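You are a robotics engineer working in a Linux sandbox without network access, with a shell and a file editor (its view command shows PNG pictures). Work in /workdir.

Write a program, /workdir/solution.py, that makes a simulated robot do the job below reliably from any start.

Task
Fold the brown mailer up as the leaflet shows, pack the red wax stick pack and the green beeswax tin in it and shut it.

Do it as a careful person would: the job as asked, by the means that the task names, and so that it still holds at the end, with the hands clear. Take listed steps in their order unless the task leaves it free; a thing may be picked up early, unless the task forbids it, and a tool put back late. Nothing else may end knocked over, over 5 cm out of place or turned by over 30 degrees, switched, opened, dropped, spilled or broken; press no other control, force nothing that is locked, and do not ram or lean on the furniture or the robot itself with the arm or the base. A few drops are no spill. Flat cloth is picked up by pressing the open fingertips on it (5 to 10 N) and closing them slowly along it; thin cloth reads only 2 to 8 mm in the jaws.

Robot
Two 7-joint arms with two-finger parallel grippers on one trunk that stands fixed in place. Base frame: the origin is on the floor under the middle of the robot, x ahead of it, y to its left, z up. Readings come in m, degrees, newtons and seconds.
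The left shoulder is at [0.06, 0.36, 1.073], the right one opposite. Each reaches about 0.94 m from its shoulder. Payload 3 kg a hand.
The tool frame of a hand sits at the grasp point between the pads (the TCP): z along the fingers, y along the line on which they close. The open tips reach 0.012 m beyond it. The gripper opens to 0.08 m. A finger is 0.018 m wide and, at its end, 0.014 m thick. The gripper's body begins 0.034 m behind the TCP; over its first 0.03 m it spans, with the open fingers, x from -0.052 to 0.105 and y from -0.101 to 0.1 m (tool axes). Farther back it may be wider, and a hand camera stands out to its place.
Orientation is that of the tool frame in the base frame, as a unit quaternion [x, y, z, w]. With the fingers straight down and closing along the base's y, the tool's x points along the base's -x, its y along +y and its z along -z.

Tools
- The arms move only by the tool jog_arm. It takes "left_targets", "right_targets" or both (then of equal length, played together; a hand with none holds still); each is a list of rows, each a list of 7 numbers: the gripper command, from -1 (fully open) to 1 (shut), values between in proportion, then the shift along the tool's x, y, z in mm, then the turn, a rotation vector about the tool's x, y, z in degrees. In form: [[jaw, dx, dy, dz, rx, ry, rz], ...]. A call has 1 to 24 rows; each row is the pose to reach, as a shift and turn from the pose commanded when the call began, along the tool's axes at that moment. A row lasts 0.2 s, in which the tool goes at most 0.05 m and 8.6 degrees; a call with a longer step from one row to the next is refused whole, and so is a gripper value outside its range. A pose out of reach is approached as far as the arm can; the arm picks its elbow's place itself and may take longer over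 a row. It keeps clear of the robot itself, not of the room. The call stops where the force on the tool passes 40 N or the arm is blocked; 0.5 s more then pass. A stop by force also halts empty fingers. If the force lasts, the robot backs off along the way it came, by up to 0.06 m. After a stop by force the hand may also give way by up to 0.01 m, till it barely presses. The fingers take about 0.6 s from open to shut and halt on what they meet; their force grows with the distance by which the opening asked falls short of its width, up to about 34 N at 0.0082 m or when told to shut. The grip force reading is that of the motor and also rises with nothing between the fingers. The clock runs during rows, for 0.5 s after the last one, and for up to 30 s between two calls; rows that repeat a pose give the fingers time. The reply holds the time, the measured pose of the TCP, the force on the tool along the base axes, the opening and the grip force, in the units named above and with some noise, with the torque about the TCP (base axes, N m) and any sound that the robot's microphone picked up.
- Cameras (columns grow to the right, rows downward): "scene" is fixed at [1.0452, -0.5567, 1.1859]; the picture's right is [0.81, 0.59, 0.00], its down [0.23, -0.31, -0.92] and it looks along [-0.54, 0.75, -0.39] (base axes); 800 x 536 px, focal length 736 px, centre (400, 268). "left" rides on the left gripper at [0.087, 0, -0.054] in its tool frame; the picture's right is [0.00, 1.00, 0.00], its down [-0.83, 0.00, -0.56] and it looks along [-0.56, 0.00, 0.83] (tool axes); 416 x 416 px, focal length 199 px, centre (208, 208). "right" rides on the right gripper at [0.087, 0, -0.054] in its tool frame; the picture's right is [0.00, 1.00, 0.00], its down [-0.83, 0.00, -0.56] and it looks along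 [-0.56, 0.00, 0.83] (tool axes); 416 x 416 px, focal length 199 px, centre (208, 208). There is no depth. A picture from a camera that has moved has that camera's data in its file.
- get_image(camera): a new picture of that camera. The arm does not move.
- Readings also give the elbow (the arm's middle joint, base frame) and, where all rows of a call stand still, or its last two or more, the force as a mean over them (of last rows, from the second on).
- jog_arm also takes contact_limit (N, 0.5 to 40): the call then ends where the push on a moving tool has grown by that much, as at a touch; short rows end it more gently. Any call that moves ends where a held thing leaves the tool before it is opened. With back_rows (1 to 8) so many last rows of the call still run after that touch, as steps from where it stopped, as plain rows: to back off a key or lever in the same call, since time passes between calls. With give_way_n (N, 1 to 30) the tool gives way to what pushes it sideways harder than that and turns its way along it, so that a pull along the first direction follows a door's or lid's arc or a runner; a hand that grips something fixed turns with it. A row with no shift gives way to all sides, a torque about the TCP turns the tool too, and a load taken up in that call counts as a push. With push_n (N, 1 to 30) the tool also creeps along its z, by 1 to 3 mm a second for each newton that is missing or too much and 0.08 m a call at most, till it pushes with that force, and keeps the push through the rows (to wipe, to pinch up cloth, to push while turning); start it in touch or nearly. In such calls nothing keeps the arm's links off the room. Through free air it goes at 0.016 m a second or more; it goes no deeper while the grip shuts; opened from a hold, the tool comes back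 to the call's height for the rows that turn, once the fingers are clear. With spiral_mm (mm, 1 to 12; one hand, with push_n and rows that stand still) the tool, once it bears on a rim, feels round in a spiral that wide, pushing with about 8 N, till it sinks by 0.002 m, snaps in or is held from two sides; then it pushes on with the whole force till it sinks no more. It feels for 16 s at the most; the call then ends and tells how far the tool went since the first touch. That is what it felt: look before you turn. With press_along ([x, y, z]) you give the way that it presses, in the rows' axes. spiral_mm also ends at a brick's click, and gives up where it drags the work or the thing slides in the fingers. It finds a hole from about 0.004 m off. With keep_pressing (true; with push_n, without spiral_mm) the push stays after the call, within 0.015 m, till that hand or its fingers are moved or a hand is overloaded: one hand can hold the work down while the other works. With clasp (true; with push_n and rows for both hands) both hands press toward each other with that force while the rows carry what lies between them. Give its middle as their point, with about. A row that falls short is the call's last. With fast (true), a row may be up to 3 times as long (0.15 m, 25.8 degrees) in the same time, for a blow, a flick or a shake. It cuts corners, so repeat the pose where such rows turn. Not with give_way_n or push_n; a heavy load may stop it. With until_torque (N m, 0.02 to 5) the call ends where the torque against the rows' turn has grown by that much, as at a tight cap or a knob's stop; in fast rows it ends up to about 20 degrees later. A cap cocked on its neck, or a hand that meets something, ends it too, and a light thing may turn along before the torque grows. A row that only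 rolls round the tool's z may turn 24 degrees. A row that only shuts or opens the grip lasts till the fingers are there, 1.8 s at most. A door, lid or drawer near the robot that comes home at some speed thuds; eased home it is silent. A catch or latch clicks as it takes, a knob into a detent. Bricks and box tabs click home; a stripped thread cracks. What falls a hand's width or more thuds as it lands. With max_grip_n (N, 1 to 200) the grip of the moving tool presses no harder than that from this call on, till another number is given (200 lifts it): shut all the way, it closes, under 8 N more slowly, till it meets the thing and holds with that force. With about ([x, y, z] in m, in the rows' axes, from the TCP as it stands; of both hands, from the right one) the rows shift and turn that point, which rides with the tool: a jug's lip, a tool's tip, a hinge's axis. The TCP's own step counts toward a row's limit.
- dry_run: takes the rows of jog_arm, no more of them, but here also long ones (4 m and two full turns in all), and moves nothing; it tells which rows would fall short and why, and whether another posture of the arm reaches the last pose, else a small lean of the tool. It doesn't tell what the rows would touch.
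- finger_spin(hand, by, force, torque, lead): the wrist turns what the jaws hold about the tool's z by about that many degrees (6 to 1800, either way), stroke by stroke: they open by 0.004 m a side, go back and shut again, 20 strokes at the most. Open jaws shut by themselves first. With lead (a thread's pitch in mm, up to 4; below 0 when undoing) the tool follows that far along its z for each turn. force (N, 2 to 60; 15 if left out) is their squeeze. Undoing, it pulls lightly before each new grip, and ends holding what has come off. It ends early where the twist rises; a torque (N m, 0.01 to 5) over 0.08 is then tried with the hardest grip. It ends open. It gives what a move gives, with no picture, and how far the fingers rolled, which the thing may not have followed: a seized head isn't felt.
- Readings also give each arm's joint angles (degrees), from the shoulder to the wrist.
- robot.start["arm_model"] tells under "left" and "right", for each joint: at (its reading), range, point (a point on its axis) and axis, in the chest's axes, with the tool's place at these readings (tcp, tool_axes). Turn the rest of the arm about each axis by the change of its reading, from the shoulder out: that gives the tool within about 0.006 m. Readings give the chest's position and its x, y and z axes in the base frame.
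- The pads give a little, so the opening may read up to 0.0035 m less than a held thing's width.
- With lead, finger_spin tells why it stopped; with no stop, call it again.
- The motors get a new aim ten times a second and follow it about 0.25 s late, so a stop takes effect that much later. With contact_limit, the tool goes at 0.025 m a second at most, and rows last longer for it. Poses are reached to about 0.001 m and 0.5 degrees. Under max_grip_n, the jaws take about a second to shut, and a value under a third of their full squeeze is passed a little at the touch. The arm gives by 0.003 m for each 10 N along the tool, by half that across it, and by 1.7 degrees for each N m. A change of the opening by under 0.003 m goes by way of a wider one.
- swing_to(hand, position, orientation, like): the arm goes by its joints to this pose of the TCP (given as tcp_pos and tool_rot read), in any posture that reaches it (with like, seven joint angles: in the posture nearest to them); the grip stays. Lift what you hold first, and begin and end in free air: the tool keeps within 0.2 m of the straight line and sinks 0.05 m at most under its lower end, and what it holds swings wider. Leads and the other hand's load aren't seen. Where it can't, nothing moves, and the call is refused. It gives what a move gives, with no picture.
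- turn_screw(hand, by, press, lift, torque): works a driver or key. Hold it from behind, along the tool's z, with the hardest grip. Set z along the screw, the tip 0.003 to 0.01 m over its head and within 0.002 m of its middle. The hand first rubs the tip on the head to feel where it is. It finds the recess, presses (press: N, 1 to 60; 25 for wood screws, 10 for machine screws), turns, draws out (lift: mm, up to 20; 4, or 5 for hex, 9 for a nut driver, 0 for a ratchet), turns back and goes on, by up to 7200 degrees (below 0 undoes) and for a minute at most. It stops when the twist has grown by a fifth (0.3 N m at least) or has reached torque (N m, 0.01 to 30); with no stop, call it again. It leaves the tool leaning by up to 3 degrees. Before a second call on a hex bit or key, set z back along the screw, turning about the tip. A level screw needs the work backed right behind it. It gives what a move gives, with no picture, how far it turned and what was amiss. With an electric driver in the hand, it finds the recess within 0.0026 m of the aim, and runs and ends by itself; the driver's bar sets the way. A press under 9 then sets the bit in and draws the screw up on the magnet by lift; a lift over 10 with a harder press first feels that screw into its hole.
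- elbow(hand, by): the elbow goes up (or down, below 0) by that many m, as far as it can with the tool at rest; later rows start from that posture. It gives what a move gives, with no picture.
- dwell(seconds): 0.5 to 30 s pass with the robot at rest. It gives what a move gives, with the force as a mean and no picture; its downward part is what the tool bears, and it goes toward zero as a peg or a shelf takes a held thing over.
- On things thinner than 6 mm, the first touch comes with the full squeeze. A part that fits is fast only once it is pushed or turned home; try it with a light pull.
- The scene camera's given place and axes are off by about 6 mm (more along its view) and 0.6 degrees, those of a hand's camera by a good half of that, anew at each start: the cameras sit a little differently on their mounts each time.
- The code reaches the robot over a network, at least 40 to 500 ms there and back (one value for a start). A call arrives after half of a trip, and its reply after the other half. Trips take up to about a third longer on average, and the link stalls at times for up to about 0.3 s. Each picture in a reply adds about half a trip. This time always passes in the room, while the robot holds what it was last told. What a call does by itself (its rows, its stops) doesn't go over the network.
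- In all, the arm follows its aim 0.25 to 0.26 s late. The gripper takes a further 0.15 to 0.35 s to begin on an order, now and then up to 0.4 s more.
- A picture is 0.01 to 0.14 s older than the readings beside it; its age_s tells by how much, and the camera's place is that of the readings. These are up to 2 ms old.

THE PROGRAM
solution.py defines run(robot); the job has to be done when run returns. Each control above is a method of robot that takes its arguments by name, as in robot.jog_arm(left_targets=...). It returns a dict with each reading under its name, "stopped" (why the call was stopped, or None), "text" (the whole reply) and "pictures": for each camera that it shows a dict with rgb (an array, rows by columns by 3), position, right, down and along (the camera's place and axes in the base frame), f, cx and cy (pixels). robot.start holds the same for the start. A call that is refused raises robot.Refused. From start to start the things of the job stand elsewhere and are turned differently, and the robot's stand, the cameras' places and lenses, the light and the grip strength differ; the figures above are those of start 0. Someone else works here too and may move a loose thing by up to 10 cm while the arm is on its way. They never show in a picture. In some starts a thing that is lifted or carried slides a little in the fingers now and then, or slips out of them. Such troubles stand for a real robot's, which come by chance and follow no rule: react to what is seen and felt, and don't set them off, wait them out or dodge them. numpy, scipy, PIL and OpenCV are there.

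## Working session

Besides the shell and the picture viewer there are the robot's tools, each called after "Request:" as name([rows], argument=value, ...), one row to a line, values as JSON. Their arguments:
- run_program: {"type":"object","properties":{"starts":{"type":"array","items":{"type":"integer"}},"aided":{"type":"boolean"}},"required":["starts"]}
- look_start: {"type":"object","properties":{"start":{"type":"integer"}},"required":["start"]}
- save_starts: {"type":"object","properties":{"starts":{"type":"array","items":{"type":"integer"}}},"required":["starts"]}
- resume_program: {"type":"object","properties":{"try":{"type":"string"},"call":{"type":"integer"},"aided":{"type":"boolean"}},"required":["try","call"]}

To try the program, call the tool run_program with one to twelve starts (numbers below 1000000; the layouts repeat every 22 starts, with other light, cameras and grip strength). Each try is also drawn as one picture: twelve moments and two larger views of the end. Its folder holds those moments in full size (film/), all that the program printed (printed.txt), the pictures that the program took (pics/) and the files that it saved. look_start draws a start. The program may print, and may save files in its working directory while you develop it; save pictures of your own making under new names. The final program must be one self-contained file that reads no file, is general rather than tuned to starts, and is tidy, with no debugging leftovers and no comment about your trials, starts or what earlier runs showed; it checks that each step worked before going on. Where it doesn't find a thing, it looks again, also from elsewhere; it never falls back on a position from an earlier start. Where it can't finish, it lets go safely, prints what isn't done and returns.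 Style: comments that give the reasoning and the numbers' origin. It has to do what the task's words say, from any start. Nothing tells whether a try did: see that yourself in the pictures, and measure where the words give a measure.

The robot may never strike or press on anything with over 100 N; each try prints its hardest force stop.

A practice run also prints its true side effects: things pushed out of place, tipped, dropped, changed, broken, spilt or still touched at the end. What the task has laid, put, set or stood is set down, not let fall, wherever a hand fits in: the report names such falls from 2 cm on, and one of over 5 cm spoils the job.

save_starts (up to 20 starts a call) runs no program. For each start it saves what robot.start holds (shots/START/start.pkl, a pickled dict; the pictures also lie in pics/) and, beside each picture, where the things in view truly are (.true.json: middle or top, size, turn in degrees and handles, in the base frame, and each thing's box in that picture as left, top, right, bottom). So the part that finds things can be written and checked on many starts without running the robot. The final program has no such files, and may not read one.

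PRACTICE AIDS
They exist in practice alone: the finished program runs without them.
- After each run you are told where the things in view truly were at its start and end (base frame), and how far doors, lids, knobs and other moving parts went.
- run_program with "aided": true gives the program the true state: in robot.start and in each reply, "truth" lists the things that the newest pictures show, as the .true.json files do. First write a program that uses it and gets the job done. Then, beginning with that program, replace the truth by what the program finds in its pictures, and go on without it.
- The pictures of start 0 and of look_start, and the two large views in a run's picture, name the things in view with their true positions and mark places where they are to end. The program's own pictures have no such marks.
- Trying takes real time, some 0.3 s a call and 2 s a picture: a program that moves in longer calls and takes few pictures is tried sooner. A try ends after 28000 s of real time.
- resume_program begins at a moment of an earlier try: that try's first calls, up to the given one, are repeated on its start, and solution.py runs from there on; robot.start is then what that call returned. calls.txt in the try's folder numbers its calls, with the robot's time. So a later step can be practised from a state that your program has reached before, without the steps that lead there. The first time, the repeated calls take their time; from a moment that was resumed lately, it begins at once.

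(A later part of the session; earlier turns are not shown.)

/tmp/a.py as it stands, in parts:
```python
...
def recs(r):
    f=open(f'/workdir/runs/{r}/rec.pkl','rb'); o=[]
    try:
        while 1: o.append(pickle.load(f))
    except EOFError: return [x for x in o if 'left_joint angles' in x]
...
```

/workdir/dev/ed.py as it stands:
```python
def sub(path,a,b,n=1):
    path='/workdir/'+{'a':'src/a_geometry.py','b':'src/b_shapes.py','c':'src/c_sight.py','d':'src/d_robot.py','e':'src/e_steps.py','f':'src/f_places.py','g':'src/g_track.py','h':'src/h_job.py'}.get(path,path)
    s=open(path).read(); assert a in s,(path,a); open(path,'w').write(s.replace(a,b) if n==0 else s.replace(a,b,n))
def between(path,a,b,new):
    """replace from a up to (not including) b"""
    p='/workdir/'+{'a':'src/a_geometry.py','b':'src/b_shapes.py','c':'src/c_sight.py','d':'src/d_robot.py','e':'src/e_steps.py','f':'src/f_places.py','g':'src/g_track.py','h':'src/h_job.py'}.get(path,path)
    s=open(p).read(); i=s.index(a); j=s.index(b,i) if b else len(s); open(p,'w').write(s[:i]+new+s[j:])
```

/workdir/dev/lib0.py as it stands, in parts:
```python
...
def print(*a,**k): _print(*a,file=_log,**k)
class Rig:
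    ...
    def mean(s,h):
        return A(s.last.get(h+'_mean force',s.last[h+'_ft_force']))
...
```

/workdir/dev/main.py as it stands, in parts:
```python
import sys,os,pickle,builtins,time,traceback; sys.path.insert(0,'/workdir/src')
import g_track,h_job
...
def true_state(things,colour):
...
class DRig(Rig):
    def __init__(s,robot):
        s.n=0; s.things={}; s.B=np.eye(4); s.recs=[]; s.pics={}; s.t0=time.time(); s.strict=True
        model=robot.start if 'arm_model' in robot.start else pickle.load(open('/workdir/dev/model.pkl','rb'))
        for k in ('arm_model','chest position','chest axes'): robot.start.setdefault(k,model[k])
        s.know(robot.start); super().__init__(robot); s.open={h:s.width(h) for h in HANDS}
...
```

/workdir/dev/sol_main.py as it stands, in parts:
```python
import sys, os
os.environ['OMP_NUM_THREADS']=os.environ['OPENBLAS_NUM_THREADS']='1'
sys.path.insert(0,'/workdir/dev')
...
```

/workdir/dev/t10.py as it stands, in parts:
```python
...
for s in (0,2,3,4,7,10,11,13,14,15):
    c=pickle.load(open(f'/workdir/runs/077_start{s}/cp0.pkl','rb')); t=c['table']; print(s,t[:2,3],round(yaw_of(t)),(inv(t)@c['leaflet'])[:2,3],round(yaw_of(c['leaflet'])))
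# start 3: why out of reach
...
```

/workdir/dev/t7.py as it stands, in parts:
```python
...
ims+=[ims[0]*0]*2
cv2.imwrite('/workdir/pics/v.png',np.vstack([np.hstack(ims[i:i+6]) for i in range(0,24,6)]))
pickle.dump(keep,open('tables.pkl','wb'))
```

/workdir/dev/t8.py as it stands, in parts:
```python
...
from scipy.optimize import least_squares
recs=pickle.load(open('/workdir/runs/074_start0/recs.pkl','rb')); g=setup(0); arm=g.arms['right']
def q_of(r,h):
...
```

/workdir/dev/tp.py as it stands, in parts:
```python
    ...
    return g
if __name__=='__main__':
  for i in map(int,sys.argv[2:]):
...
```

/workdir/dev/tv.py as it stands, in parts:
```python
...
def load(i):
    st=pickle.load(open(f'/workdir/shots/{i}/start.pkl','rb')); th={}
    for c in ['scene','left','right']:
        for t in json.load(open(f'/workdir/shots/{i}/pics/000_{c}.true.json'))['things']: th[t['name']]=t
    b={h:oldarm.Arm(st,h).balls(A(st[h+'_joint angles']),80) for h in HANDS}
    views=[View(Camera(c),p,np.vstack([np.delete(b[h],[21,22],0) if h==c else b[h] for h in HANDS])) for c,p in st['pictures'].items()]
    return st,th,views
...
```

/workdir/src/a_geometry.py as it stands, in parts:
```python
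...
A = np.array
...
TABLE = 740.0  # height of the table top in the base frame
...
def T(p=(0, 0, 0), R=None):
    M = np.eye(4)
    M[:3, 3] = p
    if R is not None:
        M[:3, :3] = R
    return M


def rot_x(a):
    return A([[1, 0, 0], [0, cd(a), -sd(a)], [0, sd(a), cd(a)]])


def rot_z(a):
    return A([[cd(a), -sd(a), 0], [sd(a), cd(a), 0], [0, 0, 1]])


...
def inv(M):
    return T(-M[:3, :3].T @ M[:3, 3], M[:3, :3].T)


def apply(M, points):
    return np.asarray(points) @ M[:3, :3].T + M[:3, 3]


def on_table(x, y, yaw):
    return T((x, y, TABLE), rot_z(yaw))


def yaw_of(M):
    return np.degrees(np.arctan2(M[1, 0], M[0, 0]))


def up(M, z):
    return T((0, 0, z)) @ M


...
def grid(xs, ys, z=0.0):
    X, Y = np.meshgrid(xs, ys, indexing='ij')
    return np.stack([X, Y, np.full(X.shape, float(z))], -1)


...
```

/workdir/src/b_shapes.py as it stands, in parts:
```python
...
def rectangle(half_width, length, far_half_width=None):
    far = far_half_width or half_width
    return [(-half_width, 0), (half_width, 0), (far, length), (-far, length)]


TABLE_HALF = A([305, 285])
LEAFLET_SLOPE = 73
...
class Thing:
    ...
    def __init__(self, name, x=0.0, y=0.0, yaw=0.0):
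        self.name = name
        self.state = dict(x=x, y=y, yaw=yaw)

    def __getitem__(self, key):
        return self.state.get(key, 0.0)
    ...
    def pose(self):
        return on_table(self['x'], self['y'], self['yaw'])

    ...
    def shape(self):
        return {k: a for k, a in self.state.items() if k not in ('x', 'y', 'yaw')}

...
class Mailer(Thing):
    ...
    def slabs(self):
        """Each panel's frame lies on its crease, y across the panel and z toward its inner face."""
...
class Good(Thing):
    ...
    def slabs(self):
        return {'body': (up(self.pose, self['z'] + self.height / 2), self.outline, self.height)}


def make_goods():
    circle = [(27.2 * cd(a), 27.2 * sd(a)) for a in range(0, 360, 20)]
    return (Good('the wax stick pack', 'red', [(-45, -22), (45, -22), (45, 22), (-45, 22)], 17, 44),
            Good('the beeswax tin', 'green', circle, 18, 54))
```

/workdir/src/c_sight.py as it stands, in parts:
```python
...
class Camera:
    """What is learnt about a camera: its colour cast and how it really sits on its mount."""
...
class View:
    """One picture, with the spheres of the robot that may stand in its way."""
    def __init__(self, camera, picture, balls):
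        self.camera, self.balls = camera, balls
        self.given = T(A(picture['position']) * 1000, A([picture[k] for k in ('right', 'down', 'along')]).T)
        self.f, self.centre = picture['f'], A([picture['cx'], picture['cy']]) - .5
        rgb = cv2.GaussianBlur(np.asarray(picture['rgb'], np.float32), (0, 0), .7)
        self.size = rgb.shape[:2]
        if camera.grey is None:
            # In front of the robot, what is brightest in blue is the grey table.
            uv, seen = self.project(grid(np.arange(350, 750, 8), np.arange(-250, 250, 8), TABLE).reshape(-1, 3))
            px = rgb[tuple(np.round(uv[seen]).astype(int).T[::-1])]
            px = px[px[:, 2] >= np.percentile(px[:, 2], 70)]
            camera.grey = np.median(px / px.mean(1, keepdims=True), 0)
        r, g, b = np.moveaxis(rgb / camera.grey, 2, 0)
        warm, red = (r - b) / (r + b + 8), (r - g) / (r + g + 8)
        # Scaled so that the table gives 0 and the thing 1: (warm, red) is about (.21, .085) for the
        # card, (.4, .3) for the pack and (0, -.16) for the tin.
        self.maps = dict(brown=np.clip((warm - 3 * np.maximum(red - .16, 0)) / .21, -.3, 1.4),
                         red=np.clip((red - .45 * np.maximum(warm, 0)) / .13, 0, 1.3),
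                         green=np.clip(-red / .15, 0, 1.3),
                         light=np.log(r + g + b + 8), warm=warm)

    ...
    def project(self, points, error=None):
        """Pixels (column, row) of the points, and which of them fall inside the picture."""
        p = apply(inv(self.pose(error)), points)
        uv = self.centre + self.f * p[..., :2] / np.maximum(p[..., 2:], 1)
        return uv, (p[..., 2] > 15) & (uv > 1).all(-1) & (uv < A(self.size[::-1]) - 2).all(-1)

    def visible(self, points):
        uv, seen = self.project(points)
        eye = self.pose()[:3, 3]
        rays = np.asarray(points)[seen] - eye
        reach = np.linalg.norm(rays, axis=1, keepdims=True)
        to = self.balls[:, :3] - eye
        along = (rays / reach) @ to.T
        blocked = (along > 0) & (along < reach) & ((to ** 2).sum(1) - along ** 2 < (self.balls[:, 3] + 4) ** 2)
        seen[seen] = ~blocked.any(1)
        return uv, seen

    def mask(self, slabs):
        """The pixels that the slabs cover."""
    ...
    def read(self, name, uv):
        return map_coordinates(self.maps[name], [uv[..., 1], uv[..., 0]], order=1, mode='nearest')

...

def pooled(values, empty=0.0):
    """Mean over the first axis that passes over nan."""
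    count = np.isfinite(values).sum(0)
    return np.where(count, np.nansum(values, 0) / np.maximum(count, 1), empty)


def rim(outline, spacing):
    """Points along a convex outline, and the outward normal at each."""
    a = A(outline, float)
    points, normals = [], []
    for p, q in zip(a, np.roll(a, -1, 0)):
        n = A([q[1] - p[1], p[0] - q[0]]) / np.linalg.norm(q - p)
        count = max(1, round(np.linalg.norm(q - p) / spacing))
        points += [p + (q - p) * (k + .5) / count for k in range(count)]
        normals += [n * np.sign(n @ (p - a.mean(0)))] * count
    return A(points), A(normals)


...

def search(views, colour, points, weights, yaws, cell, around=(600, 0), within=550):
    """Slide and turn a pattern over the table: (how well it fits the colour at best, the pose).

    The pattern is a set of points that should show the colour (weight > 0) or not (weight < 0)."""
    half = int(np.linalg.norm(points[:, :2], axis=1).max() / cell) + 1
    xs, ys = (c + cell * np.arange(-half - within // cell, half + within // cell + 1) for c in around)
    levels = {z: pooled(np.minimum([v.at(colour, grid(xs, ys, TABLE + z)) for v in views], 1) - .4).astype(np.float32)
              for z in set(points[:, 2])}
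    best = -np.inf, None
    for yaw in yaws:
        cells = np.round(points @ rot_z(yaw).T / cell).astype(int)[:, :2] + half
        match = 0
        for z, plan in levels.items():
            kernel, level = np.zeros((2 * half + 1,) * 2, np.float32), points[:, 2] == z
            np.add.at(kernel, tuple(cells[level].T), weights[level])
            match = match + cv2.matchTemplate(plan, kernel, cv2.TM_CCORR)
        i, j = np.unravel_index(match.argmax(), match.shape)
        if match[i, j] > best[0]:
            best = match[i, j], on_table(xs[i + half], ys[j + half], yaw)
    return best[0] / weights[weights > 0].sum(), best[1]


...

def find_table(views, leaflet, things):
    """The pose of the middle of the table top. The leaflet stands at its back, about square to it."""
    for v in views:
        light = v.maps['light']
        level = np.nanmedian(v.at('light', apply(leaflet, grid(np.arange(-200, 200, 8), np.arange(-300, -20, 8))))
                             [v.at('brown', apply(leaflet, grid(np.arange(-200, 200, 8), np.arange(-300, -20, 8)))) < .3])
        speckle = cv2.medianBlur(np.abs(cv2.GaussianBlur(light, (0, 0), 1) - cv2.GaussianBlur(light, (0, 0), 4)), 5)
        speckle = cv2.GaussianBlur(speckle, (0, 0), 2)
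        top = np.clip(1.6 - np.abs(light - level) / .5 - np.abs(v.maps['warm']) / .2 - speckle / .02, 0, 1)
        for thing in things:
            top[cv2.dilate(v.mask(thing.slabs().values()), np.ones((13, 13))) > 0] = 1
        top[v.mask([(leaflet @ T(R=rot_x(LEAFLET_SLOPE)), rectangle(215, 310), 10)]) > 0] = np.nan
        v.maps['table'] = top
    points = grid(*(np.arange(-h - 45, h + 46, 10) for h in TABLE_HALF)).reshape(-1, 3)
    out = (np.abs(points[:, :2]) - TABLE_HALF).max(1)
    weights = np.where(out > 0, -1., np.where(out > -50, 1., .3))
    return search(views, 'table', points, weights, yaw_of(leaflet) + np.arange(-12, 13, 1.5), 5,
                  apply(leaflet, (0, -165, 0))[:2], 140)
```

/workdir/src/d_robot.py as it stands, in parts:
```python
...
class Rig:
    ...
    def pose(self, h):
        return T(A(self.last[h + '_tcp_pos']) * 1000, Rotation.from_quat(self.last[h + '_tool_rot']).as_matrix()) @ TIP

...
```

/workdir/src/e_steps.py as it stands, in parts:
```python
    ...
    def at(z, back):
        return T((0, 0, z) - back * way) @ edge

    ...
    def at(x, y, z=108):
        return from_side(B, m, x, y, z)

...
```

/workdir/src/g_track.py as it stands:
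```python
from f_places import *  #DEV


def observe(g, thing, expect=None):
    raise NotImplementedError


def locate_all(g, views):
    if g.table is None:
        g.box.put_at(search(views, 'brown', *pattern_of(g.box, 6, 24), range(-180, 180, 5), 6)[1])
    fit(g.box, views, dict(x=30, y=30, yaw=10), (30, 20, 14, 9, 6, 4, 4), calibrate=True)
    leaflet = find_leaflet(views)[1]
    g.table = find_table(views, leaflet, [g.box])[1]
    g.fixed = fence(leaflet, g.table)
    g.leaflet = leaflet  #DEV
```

```bash
cd /workdir; cat > dev/ds.py <<'E'
"""Recorded looks of the runs, for offline work on the sight."""
import sys,os,pickle,json,glob,time; os.environ['OMP_NUM_THREADS']=os.environ['OPENBLAS_NUM_THREADS']='1'
sys.path.insert(0,'/workdir/src'); sys.path.insert(0,'/workdir/dev'); cwd=os.getcwd(); os.chdir('/tmp')
import main,g_track
from main import *
os.chdir(cwd); cv2.setNumThreads(1)
RUNS=[f'077_start{i}' for i in (7,11,15,3,10,13,0,2,4,14)]
class Run:
    def __init__(s,name):
        s.dir=glob.glob(f'/workdir/runs/{name}')[0]; s.name=name; s.recs=pickle.load(open(s.dir+'/recs.pkl','rb'))
        s.cameras={c:Camera(c) for c in('scene',*HANDS)}
        s.files={c:sorted(glob.glob(f'{s.dir}/pics/*_{c}.png'),key=lambda f:int(os.path.basename(f).split('_')[0])) for c in s.cameras}
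    def picture(s,i,c):
        n=s.recs[i]['pics'][c]; f=f'{s.dir}/pics/{n+2 if n else 0:03d}_{c}'
        p=json.load(open(f+'.json')) if os.path.exists(f+'.json') else json.load(open(f'{s.dir}/pics/000_{c}.json'))
        p['rgb']=cv2.imread(f+'.png')[...,::-1]; return p
    def views(s,i):
        b=s.recs[i]['balls']
        return [View(s.cameras[c],s.picture(i,c),np.vstack([np.delete(b[h],OWN_CAMERA if h==c else [],0) for h in HANDS])) for c in s.cameras]
    def truth(s,i):
        out=[Mailer('m'),*make_goods()]
        for t in out: t.state.update(true_state(s.recs[i]['things'],t.colour))
        return out
    def load_cams(s): s.cameras=pickle.load(open(s.dir+'/cp0.pkl','rb'))['cams']
def wire(im,v,things,col=None):
    for t in things:
        for F,o,th in t.slabs().values():
            P=apply(F,np.c_[o,np.full(len(o),th/2*(t.colour!='brown'))])
            if (apply(inv(v.pose()),P)[:,2]>15).all(): cv2.polylines(im,[np.round(v.project(P)[0]*8).astype(np.int32)],1,col or (0,255,255),1,cv2.LINE_AA,3)
    return im
def crop(im,v,thing,size=300,least=110):
    P=np.vstack([apply(F,np.c_[o,np.zeros(len(o))]) for F,o,_ in thing.slabs().values()]); uv=np.clip(v.project(P)[0],0,im.shape[1::-1])
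    c=(uv.min(0)+uv.max(0))/2; r=max(np.ptp(uv,axis=0).max()/2+12,least/2); k=size/2/r
    return cv2.warpAffine(im,A([[k,0,size/2-k*c[0]],[0,k,size/2-k*c[1]]]),(size,size),flags=cv2.INTER_CUBIC if k>1 else cv2.INTER_AREA)
def mosaic(ims,cols,path='/workdir/pics/v.png'):
    ims=list(ims)
    while len(ims)%cols: ims.append(ims[0]*0)
    cv2.imwrite(path,np.vstack([np.hstack(ims[i:i+cols]) for i in range(0,len(ims),cols)]))
def label(im,t): cv2.putText(im,t,(3,14),0,.45,(0,255,255),1,cv2.LINE_AA); return im
if __name__=='__main__':
    r=Run(sys.argv[1]); r.load_cams(); ims=[]; size=int(sys.argv[3])
    for i in map(int,sys.argv[4:]):
        for v in r.views(i):
            im=np.ascontiguousarray(r.picture(i,v.camera.name)['rgb'][...,::-1]); t=r.truth(i)
            if 'w' in sys.argv[2]: wire(im,v,t)
            ims.append(label(crop(im,v,t[0],size),f"{i} {r.recs[i]['step']} {'after' if r.recs[i].get('expect') else ''}"))
    mosaic(ims,6)
E
python3 dev/ds.py 077_start7 n 270 12 14 16 20 22 24 28 30 32 34
```

```text
[ WARN:0@0.354] global loadsave.cpp:275 findDecoder imread_('/workdir/runs/077_start7/pics/110_scene.png'): can't open/read file: check file path/integrity
Traceback (most recent call last):
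  File "/workdir/dev/ds.py", line 43, in <module>
    for v in r.views(i):
             ~~~~~~~^^^
  File "/workdir/dev/ds.py", line 19, in views
    return [View(s.cameras[c],s.picture(i,c),np.vstack([np.delete(b[h],OWN_CAMERA if h==c else [],0) for h in HANDS])) for c in s.cameras]
                              ~~~~~~~~~^^^^^
  File "/workdir/dev/ds.py", line 16, in picture
    p['rgb']=cv2.imread(f+'.png')[...,::-1]; return p
             ~~~~~~~~~~~~~~~~~~~~^^^^^^^^^^
TypeError: 'NoneType' object is not subscriptable
```

View /workdir/pics/v.png

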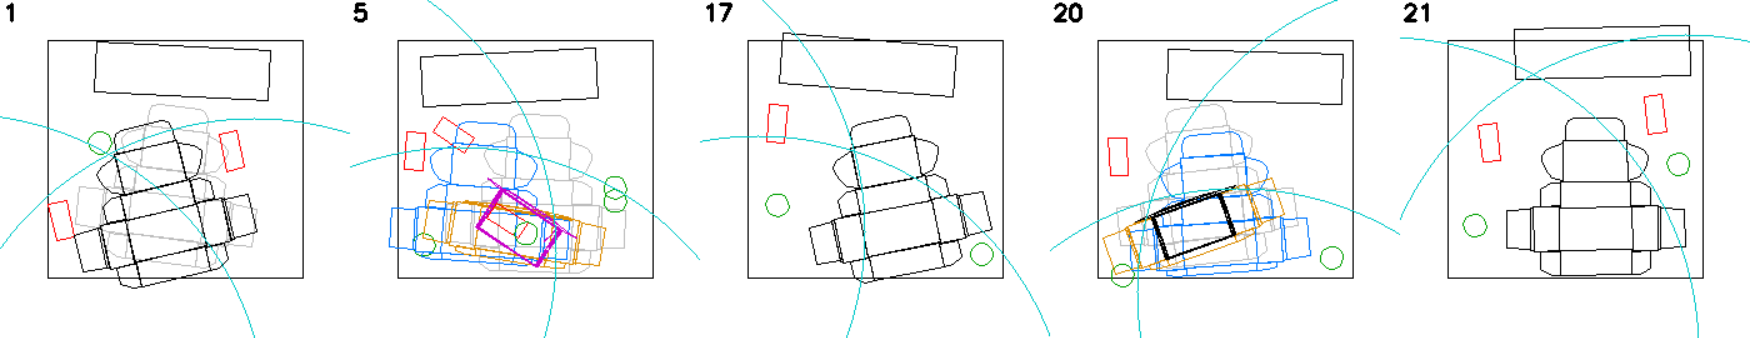

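```bash
cd /workdir; python3 - <<'E'
import re
s=open('dev/ds.py').read()
s=s.replace("""n=s.recs[i]['pics'][c]; f=f'{s.dir}/pics/{n+2 if n else 0:03d}_{c}'""","""k=sorted({r['pics'][c] for r in s.recs}).index(s.recs[i]['pics'][c]); f=s.files[c][k][:-4]""")
open('dev/ds.py','w').write(s)
E
python3 - <<'E'
import sys; sys.path.insert(0,'/workdir/dev')
from ds import *
for n in RUNS:
    r=Run(n); print(n,len(r.recs),[len(f) for f in r.files.values()])
E
python3 dev/ds.py 077_start7 n 270 12 14 16 20 22 24 28 30 32 34
```

```text
077_start7 52 [52, 52, 52]
077_start11 54 [54, 54, 54]
077_start15 57 [57, 57, 57]
077_start3 45 [45, 45, 45]
077_start10 23 [23, 23, 23]
077_start13 41 [41, 41, 41]
077_start0 41 [41, 41, 41]
077_start2 43 [43, 43, 43]
077_start4 42 [42, 42, 42]
077_start14 46 [46, 46, 46]
```

View /workdir/pics/v.png

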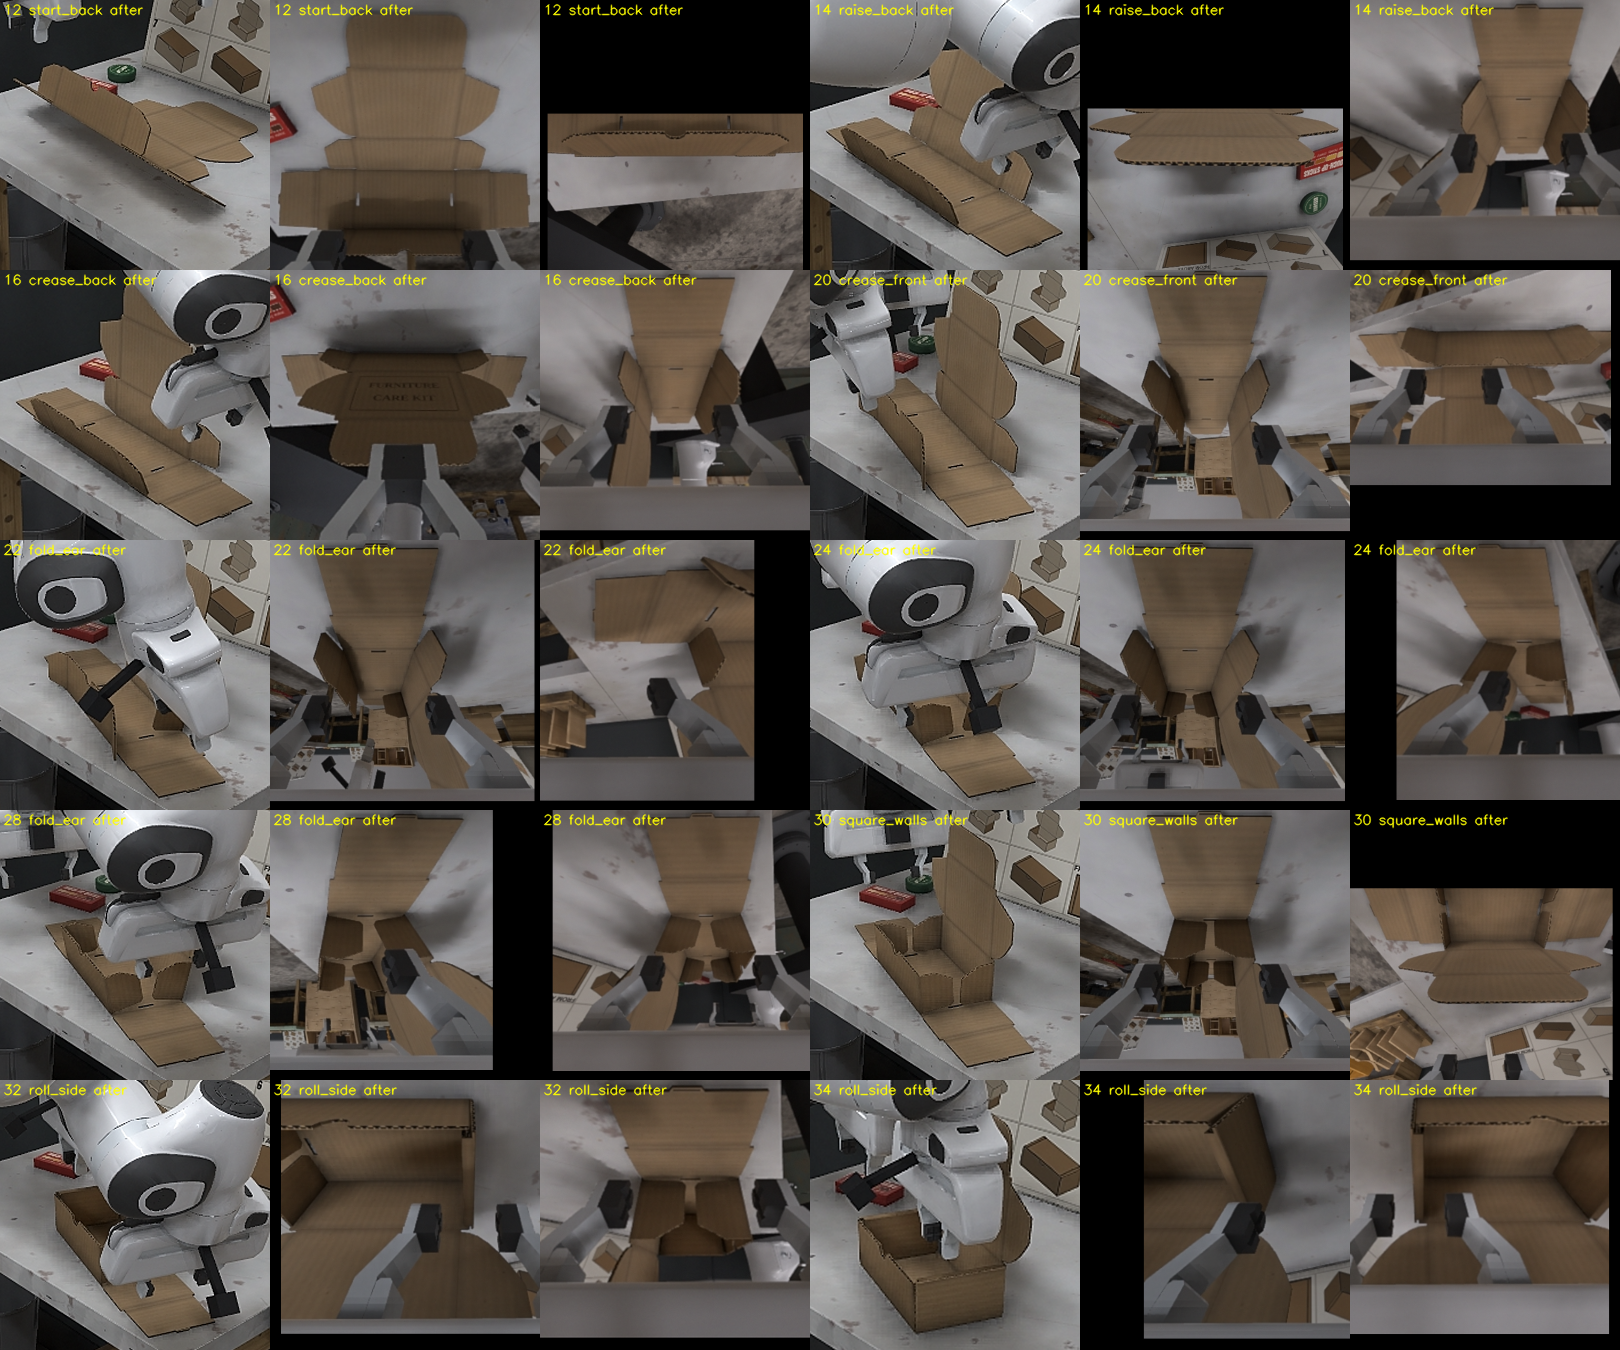

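```bash
cd /workdir; cp -r src /tmp/src_bak_0240; cat dev/ed.py; grep -h "^real" runs/077_start*/log.txt; grep -h "blank error" runs/077_start*/log.txt | tr '\n' ' '; cat > dev/w1.py <<'E'
from ds import *
ims=[]
for n in RUNS:
    r=Run(n); r.load_cams(); c=pickle.load(open(r.dir+'/cp0.pkl','rb')); Tb,L=c['table'],c['leaflet']
    P=apply(Tb,grid(np.arange(-420,420,2.5),np.arange(380,-400,-2.5)).transpose(1,0,2)); st_=[]
    for i in range(3):
      for v in r.views(i):
        uv,seen=v.visible(P); im=cv2.remap(r.picture(i,v.camera.name)['rgb'][...,::-1].copy(),uv[...,0].astype('f4'),uv[...,1].astype('f4'),cv2.INTER_LINEAR).astype(float); im[~seen]=np.nan; st_.append(im)
    im=pooled(A(st_)).astype(np.uint8).copy(); px=lambda p:(int((p[0]+420)/2.5),int((380-p[1])/2.5)); D=inv(Tb)@L
    cv2.rectangle(im,px((-305,-285)),px((305,285)),(0,0,255)); cv2.line(im,*[px(apply(D,(x,0,0))) for x in (-210,210)],(0,255,0)); ims.append(label(im,f'{n} {yaw_of(Tb):.0f} {Tb[:2,3].round()}'))
mosaic(ims,5)
E
cd dev; python3 w1.py
```

```text
def sub(path,a,b,n=1):
    path='/workdir/'+{'a':'src/a_geometry.py','b':'src/b_shapes.py','c':'src/c_sight.py','d':'src/d_robot.py','e':'src/e_steps.py','f':'src/f_places.py','g':'src/g_track.py','h':'src/h_job.py'}.get(path,path)
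    s=open(path).read(); assert a in s,(path,a); open(path,'w').write(s.replace(a,b) if n==0 else s.replace(a,b,n))
def between(path,a,b,new):
    """replace from a up to (not including) b"""
    p='/workdir/'+{'a':'src/a_geometry.py','b':'src/b_shapes.py','c':'src/c_sight.py','d':'src/d_robot.py','e':'src/e_steps.py','f':'src/f_places.py','g':'src/g_track.py','h':'src/h_job.py'}.get(path,path)
    s=open(p).read(); i=s.index(a); j=s.index(b,i) if b else len(s); open(p,'w').write(s[:i]+new+s[j:])
real 1404 cpu 54
real 688 cpu 47
real 2112 cpu 49
real 1740 cpu 42
real 1554 cpu 49
real 1849 cpu 53
real 1499 cpu 95
real 1511 cpu 47
real 1621 cpu 50
real 2076 cpu 59
blank error [-0.8 -0.6 -0.3] blank error [ 0.3  0.  -0.1] blank error [ 0.4 -1.5 -0.4] blank error [ 0.3  0.2 -0.4] blank error [-0.1 -0.8 -0.3] blank error [ 0.9 -0.3 -0.4] blank error [-2.1 -2.3  0. ] blank error [-0.3 -1.4  0.1] blank error [-0.8  1.   0.1] blank error [-1.  -0.6  0.1] blank error [-0.6 -0.1 -0.1] blank error [-0.2 -0.3 -0.1] blank error [-1.9  0.8 -0.1] blank error [-0.1  0.5 -0. ] blank error [ 1.   3.2 -0.4] blank error [ 1.4  1.1 -0.4] blank error [ 1.7 -2.   0. ] blank error [0.8 0.7 0.1] blank error [-1.7  0.7  0.3] blank error [-0.7  0.8  0.1] 
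```

View /workdir/pics/v.png

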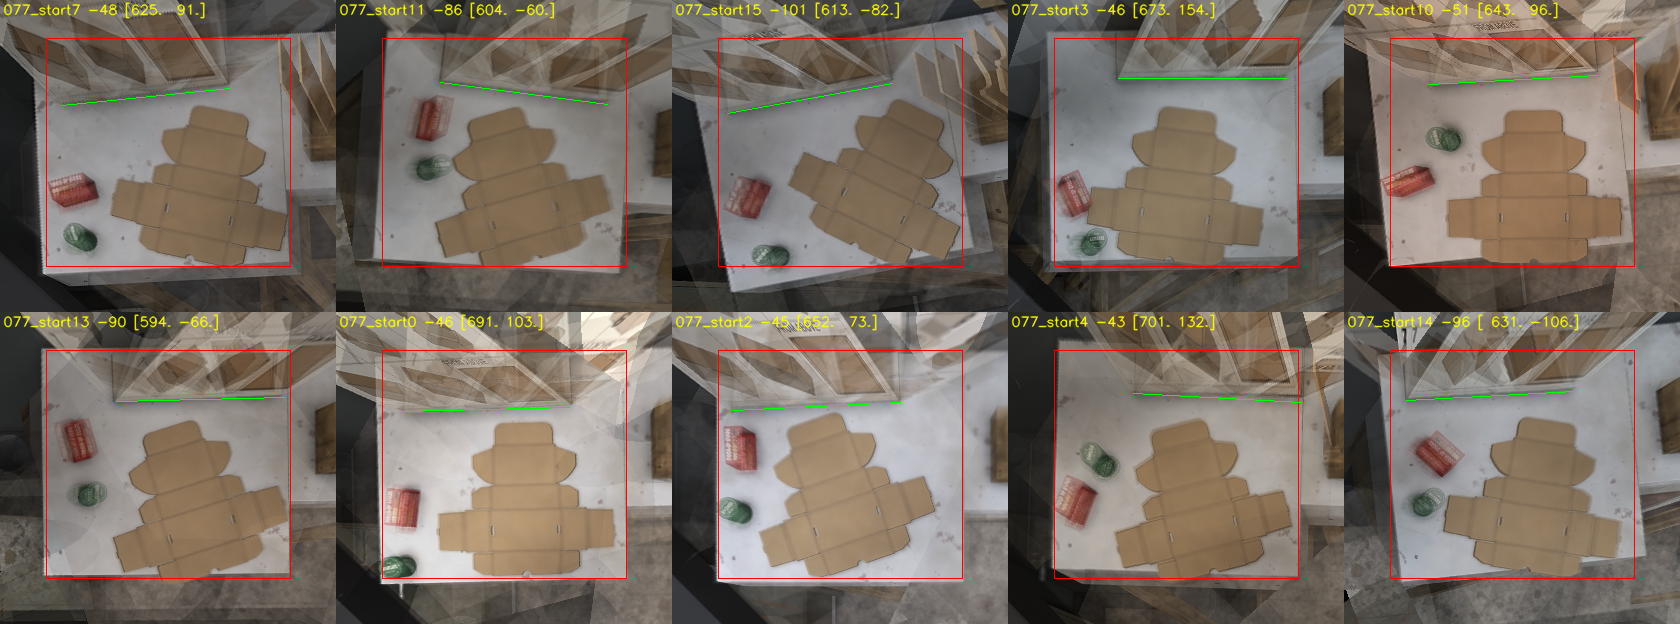

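```bash
cd /workdir/dev; python3 - <<'E'
from ed import *
sub('b',"""        self.state = dict(x=x, y=y, yaw=yaw)
""","""        self.state = dict(x=x, y=y, yaw=yaw)
        self.ground = T((0, 0, TABLE))  # the frame in which x, y and yaw count
""")
sub('b',"return on_table(self['x'], self['y'], self['yaw'])","return self.ground @ T((self['x'], self['y'], 0), rot_z(self['yaw']))")
sub('b',"(up(self.pose, self['z'] + self.height / 2), self.outline","(self.pose @ T((0, 0, self['z'] + self.height / 2)), self.outline")
sub('c',"""        self.camera, self.balls = camera, balls
""","""        self.camera, self.balls = camera, balls
        self.blocks = []  # other things that may hide the one looked for
""")
sub('c',"""        seen[seen] = ~blocked.any(1)
        return uv, seen
""","""        blocked = blocked.any(1)
        for F, half in self.blocks:
            start, way = apply(inv(F), eye), rays @ F[:3, :3] + 1e-9
            a, b = (-half - start) / way, (half - start) / way
            blocked |= np.maximum(np.minimum(a, b).max(1), 0) < np.minimum(np.maximum(a, b).min(1), 1)
        seen[seen] = ~blocked
        return uv, seen
""")
between('c',"def find_table(",None,'''def find_table(views, leaflet, things):
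    """The pose of the middle of the table top: a smooth, grey, bright area with the leaflet at its back."""
    near = apply(leaflet, grid(np.arange(-200, 200, 8), np.arange(-300, -20, 8)))
    for v in views:
        light, bare = v.maps['light'], v.at('brown', near) < .3
        darker = (np.median(v.at('light', near)[bare]) if bare.any() else np.nan) - light
        speckle = cv2.medianBlur(np.abs(cv2.GaussianBlur(light, (0, 0), 1) - cv2.GaussianBlur(light, (0, 0), 4)), 5)
        v.maps['table'] = np.clip(1.6 - np.abs(darker) / .5 - np.abs(v.maps['warm']) / .2 - cv2.GaussianBlur(speckle, (0, 0), 2) / .02, 0, 1)
        v.maps['bright'] = np.clip(1 - darker / 1.5, 0, 1)
        covered = cv2.dilate(v.mask(s for thing in things for s in thing.slabs().values()), np.ones((7, 7))) > 0
        hidden = v.mask([(leaflet @ T(R=rot_x(LEAFLET_SLOPE)), rectangle(215, 310), 10)]) > 0
        v.maps['table'][covered] = 1
        v.maps['table'][hidden] = v.maps['bright'][hidden | covered] = np.nan
    points = grid(*(np.arange(-h - 45, h + 46, 10) for h in TABLE_HALF)).reshape(-1, 3)
    out = (np.abs(points[:, :2]) - TABLE_HALF).max(1)
    _, M = search(views, 'table', points, np.where(out > 0, -1., np.where(out > -50, 1., .3)),
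                  yaw_of(leaflet) + np.arange(-12, 13, 3), 5, apply(leaflet, (0, -165, 0))[:2], 140)
    # Its front and left edge stand free, and are the same sharp step to darker in all views.
    w, d = TABLE_HALF
    edge = np.vstack([grid(np.arange(-w, w, 5), [-d])[:, 0], grid([-w], np.arange(-d, d - 100, 5))[0]])
    outward = np.where(edge[:, :1] == -w, (-1, 0, 0), (0, -1, 0))

    def sharpness(M):
        inner, outer = (A([v.at('bright', apply(M, edge + k * outward)) for v in views]) for k in (-5, 5))
        return np.minimum(pooled(inner - outer), .3).mean()

    tried = []
    for yaw in np.arange(-16, 17, 1.5):
        F = M @ T(R=rot_z(yaw))
        for axis in (0, 1):
            F = max((F @ T(k * np.eye(3)[axis]) for k in range(-60, 61, 4)), key=sharpness)
        tried.append(F)
    return max(tried, key=sharpness)
''')
E
cat > w1.py <<'E'
from ds import *
ims=[]
for n in RUNS:
    r=Run(n); r.load_cams(); c=pickle.load(open(r.dir+'/cp0.pkl','rb')); L=c['leaflet']; t=time.time(); Tb=find_table([v for i in range(3) for v in r.views(i)],L,r.truth(2)); print(time.time()-t)
    P=apply(Tb,grid(np.arange(-420,420,2.5),np.arange(380,-400,-2.5)).transpose(1,0,2)); st_=[]
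    for i in range(3):
      for v in r.views(i):
        uv,seen=v.visible(P); im=cv2.remap(r.picture(i,v.camera.name)['rgb'][...,::-1].copy(),uv[...,0].astype('f4'),uv[...,1].astype('f4'),cv2.INTER_LINEAR).astype(float); im[~seen]=np.nan; st_.append(im)
    im=pooled(A(st_)).astype(np.uint8).copy(); px=lambda p:(int((p[0]+420)/2.5),int((380-p[1])/2.5)); D=inv(Tb)@L
    cv2.rectangle(im,px((-305,-285)),px((305,285)),(0,0,255)); cv2.line(im,*[px(apply(D,(x,0,0))) for x in (-210,210)],(0,255,0)); ims.append(label(im,f'{n} {yaw_of(Tb):.0f} {Tb[:2,3].round()} {D[:2,3].round()}'))
mosaic(ims,5)
E
python3 w1.py
```

```text
12.217684268951416
12.689810276031494
12.779177188873291
13.730710744857788
14.18085503578186
13.66905951499939
13.35459280014038
13.005415439605713
14.573179721832275
13.820694923400879
```

View /workdir/pics/v.png

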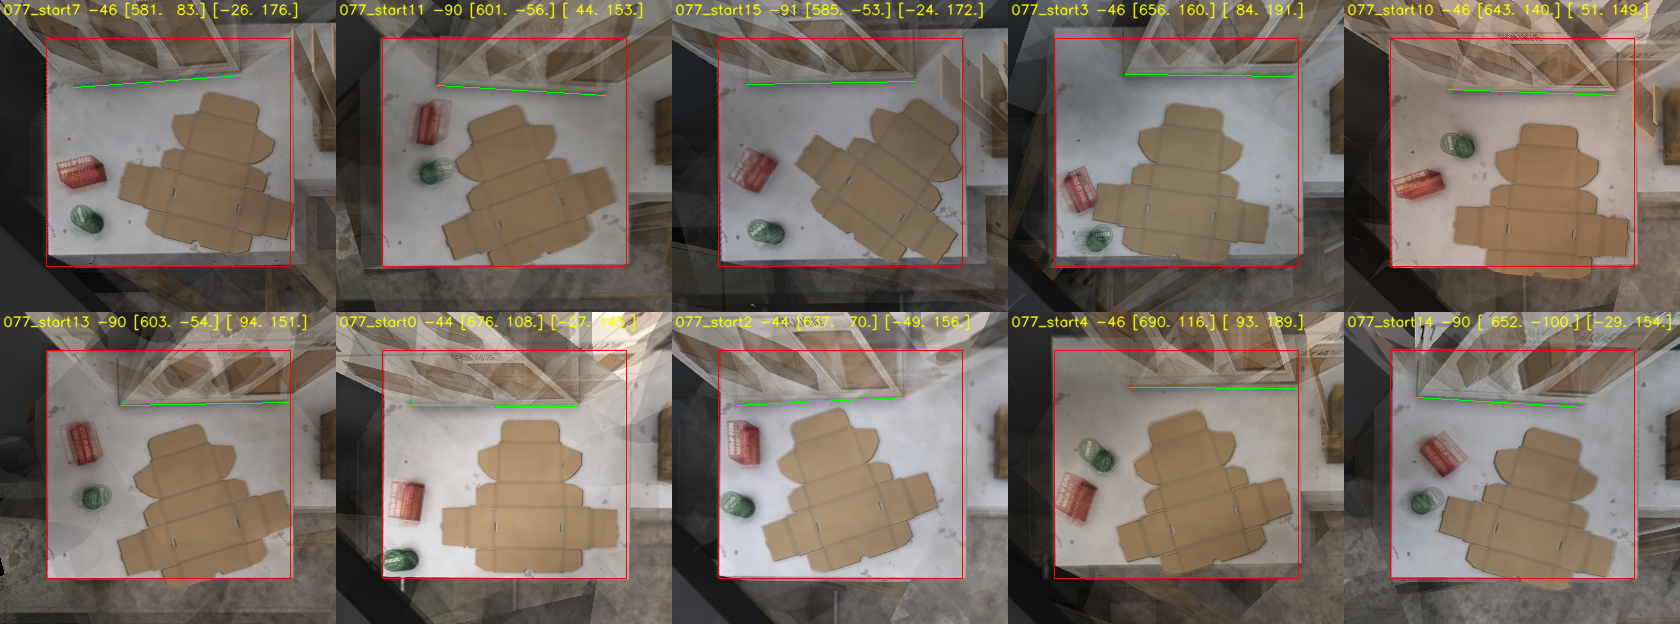

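```bash
cd /workdir/dev; python3 - <<'E'
from ed import *
between('c',"def pooled(","def rim(",'''def pooled(values):
    """Mean over the first axis that passes over nan; 0 where all are."""
    return np.nansum(values, 0) / np.maximum(np.isfinite(values).sum(0), 1)


def lowest(values):
    return np.nan_to_num(np.fmin.reduce(values))


''')
sub('c',"around=(600, 0), within=550):","around=(600, 0), within=550, pool=pooled):")
sub('c',"levels = {z: pooled(","levels = {z: pool(")
between('c',"def find_table(",None,'''def find_table(views, leaflet, things):
    """The pose of the middle of the table top: a smooth, grey, bright area with the leaflet at its back."""
    near = apply(leaflet, grid(np.arange(-200, 200, 8), np.arange(-300, -20, 8)))
    for v in views:
        light, bare = v.maps['light'], v.at('brown', near) < .3
        level = np.median(v.at('light', near)[bare]) if bare.any() else np.nan
        smooth = cv2.GaussianBlur(light, (0, 0), 1)
        speckle = cv2.GaussianBlur(cv2.medianBlur(np.abs(smooth - cv2.GaussianBlur(light, (0, 0), 4)), 5), (0, 0), 2)
        top = v.maps['table'] = np.clip(1.6 - np.abs(light - level) / .5 - np.abs(v.maps['warm']) / .2 - speckle / .02, 0, 1)
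        edge = v.maps['edge'] = np.minimum(np.hypot(*np.gradient(smooth)) / .06, 1)
        covered = cv2.dilate(v.mask(s for thing in things for s in thing.slabs().values()), np.ones((9, 9))) > 0
        hidden = v.mask([(leaflet @ T(R=rot_x(LEAFLET_SLOPE)), rectangle(215, 310), 10)]) > 0
        top[covered] = 1
        top[hidden] = edge[hidden | covered] = np.nan
    points = grid(*(np.arange(-h - 45, h + 46, 10) for h in TABLE_HALF)).reshape(-1, 3)
    out = (np.abs(points[:, :2]) - TABLE_HALF).max(1)
    _, M = search(views, 'table', points, np.where(out > 0, -1., np.where(out > -50, 1., .3)),
                  yaw_of(leaflet) + np.arange(-12, 13, 3), 5, apply(leaflet, (0, -165, 0))[:2], 140)
    # Its front and left edge stand free, and being in its plane they show at the same place in all views.
    w, d = TABLE_HALF
    edges = np.vstack([grid(np.arange(-w, w, 3), [-d])[:, 0], grid([-w], np.arange(-d, d - 100, 3))[0]])
    return search(views, 'edge', edges, np.ones(len(edges)), yaw_of(M) + np.arange(-16, 17), 3, M[:2, 3], 75, lowest)[1]
''')
E
python3 w1.py
```

```text
2.437802791595459
2.313124418258667
2.5432629585266113
2.3957340717315674
2.376713275909424
2.8101837635040283
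2.8258259296417236
2.7791969776153564
2.6519477367401123
2.5782086849212646
```

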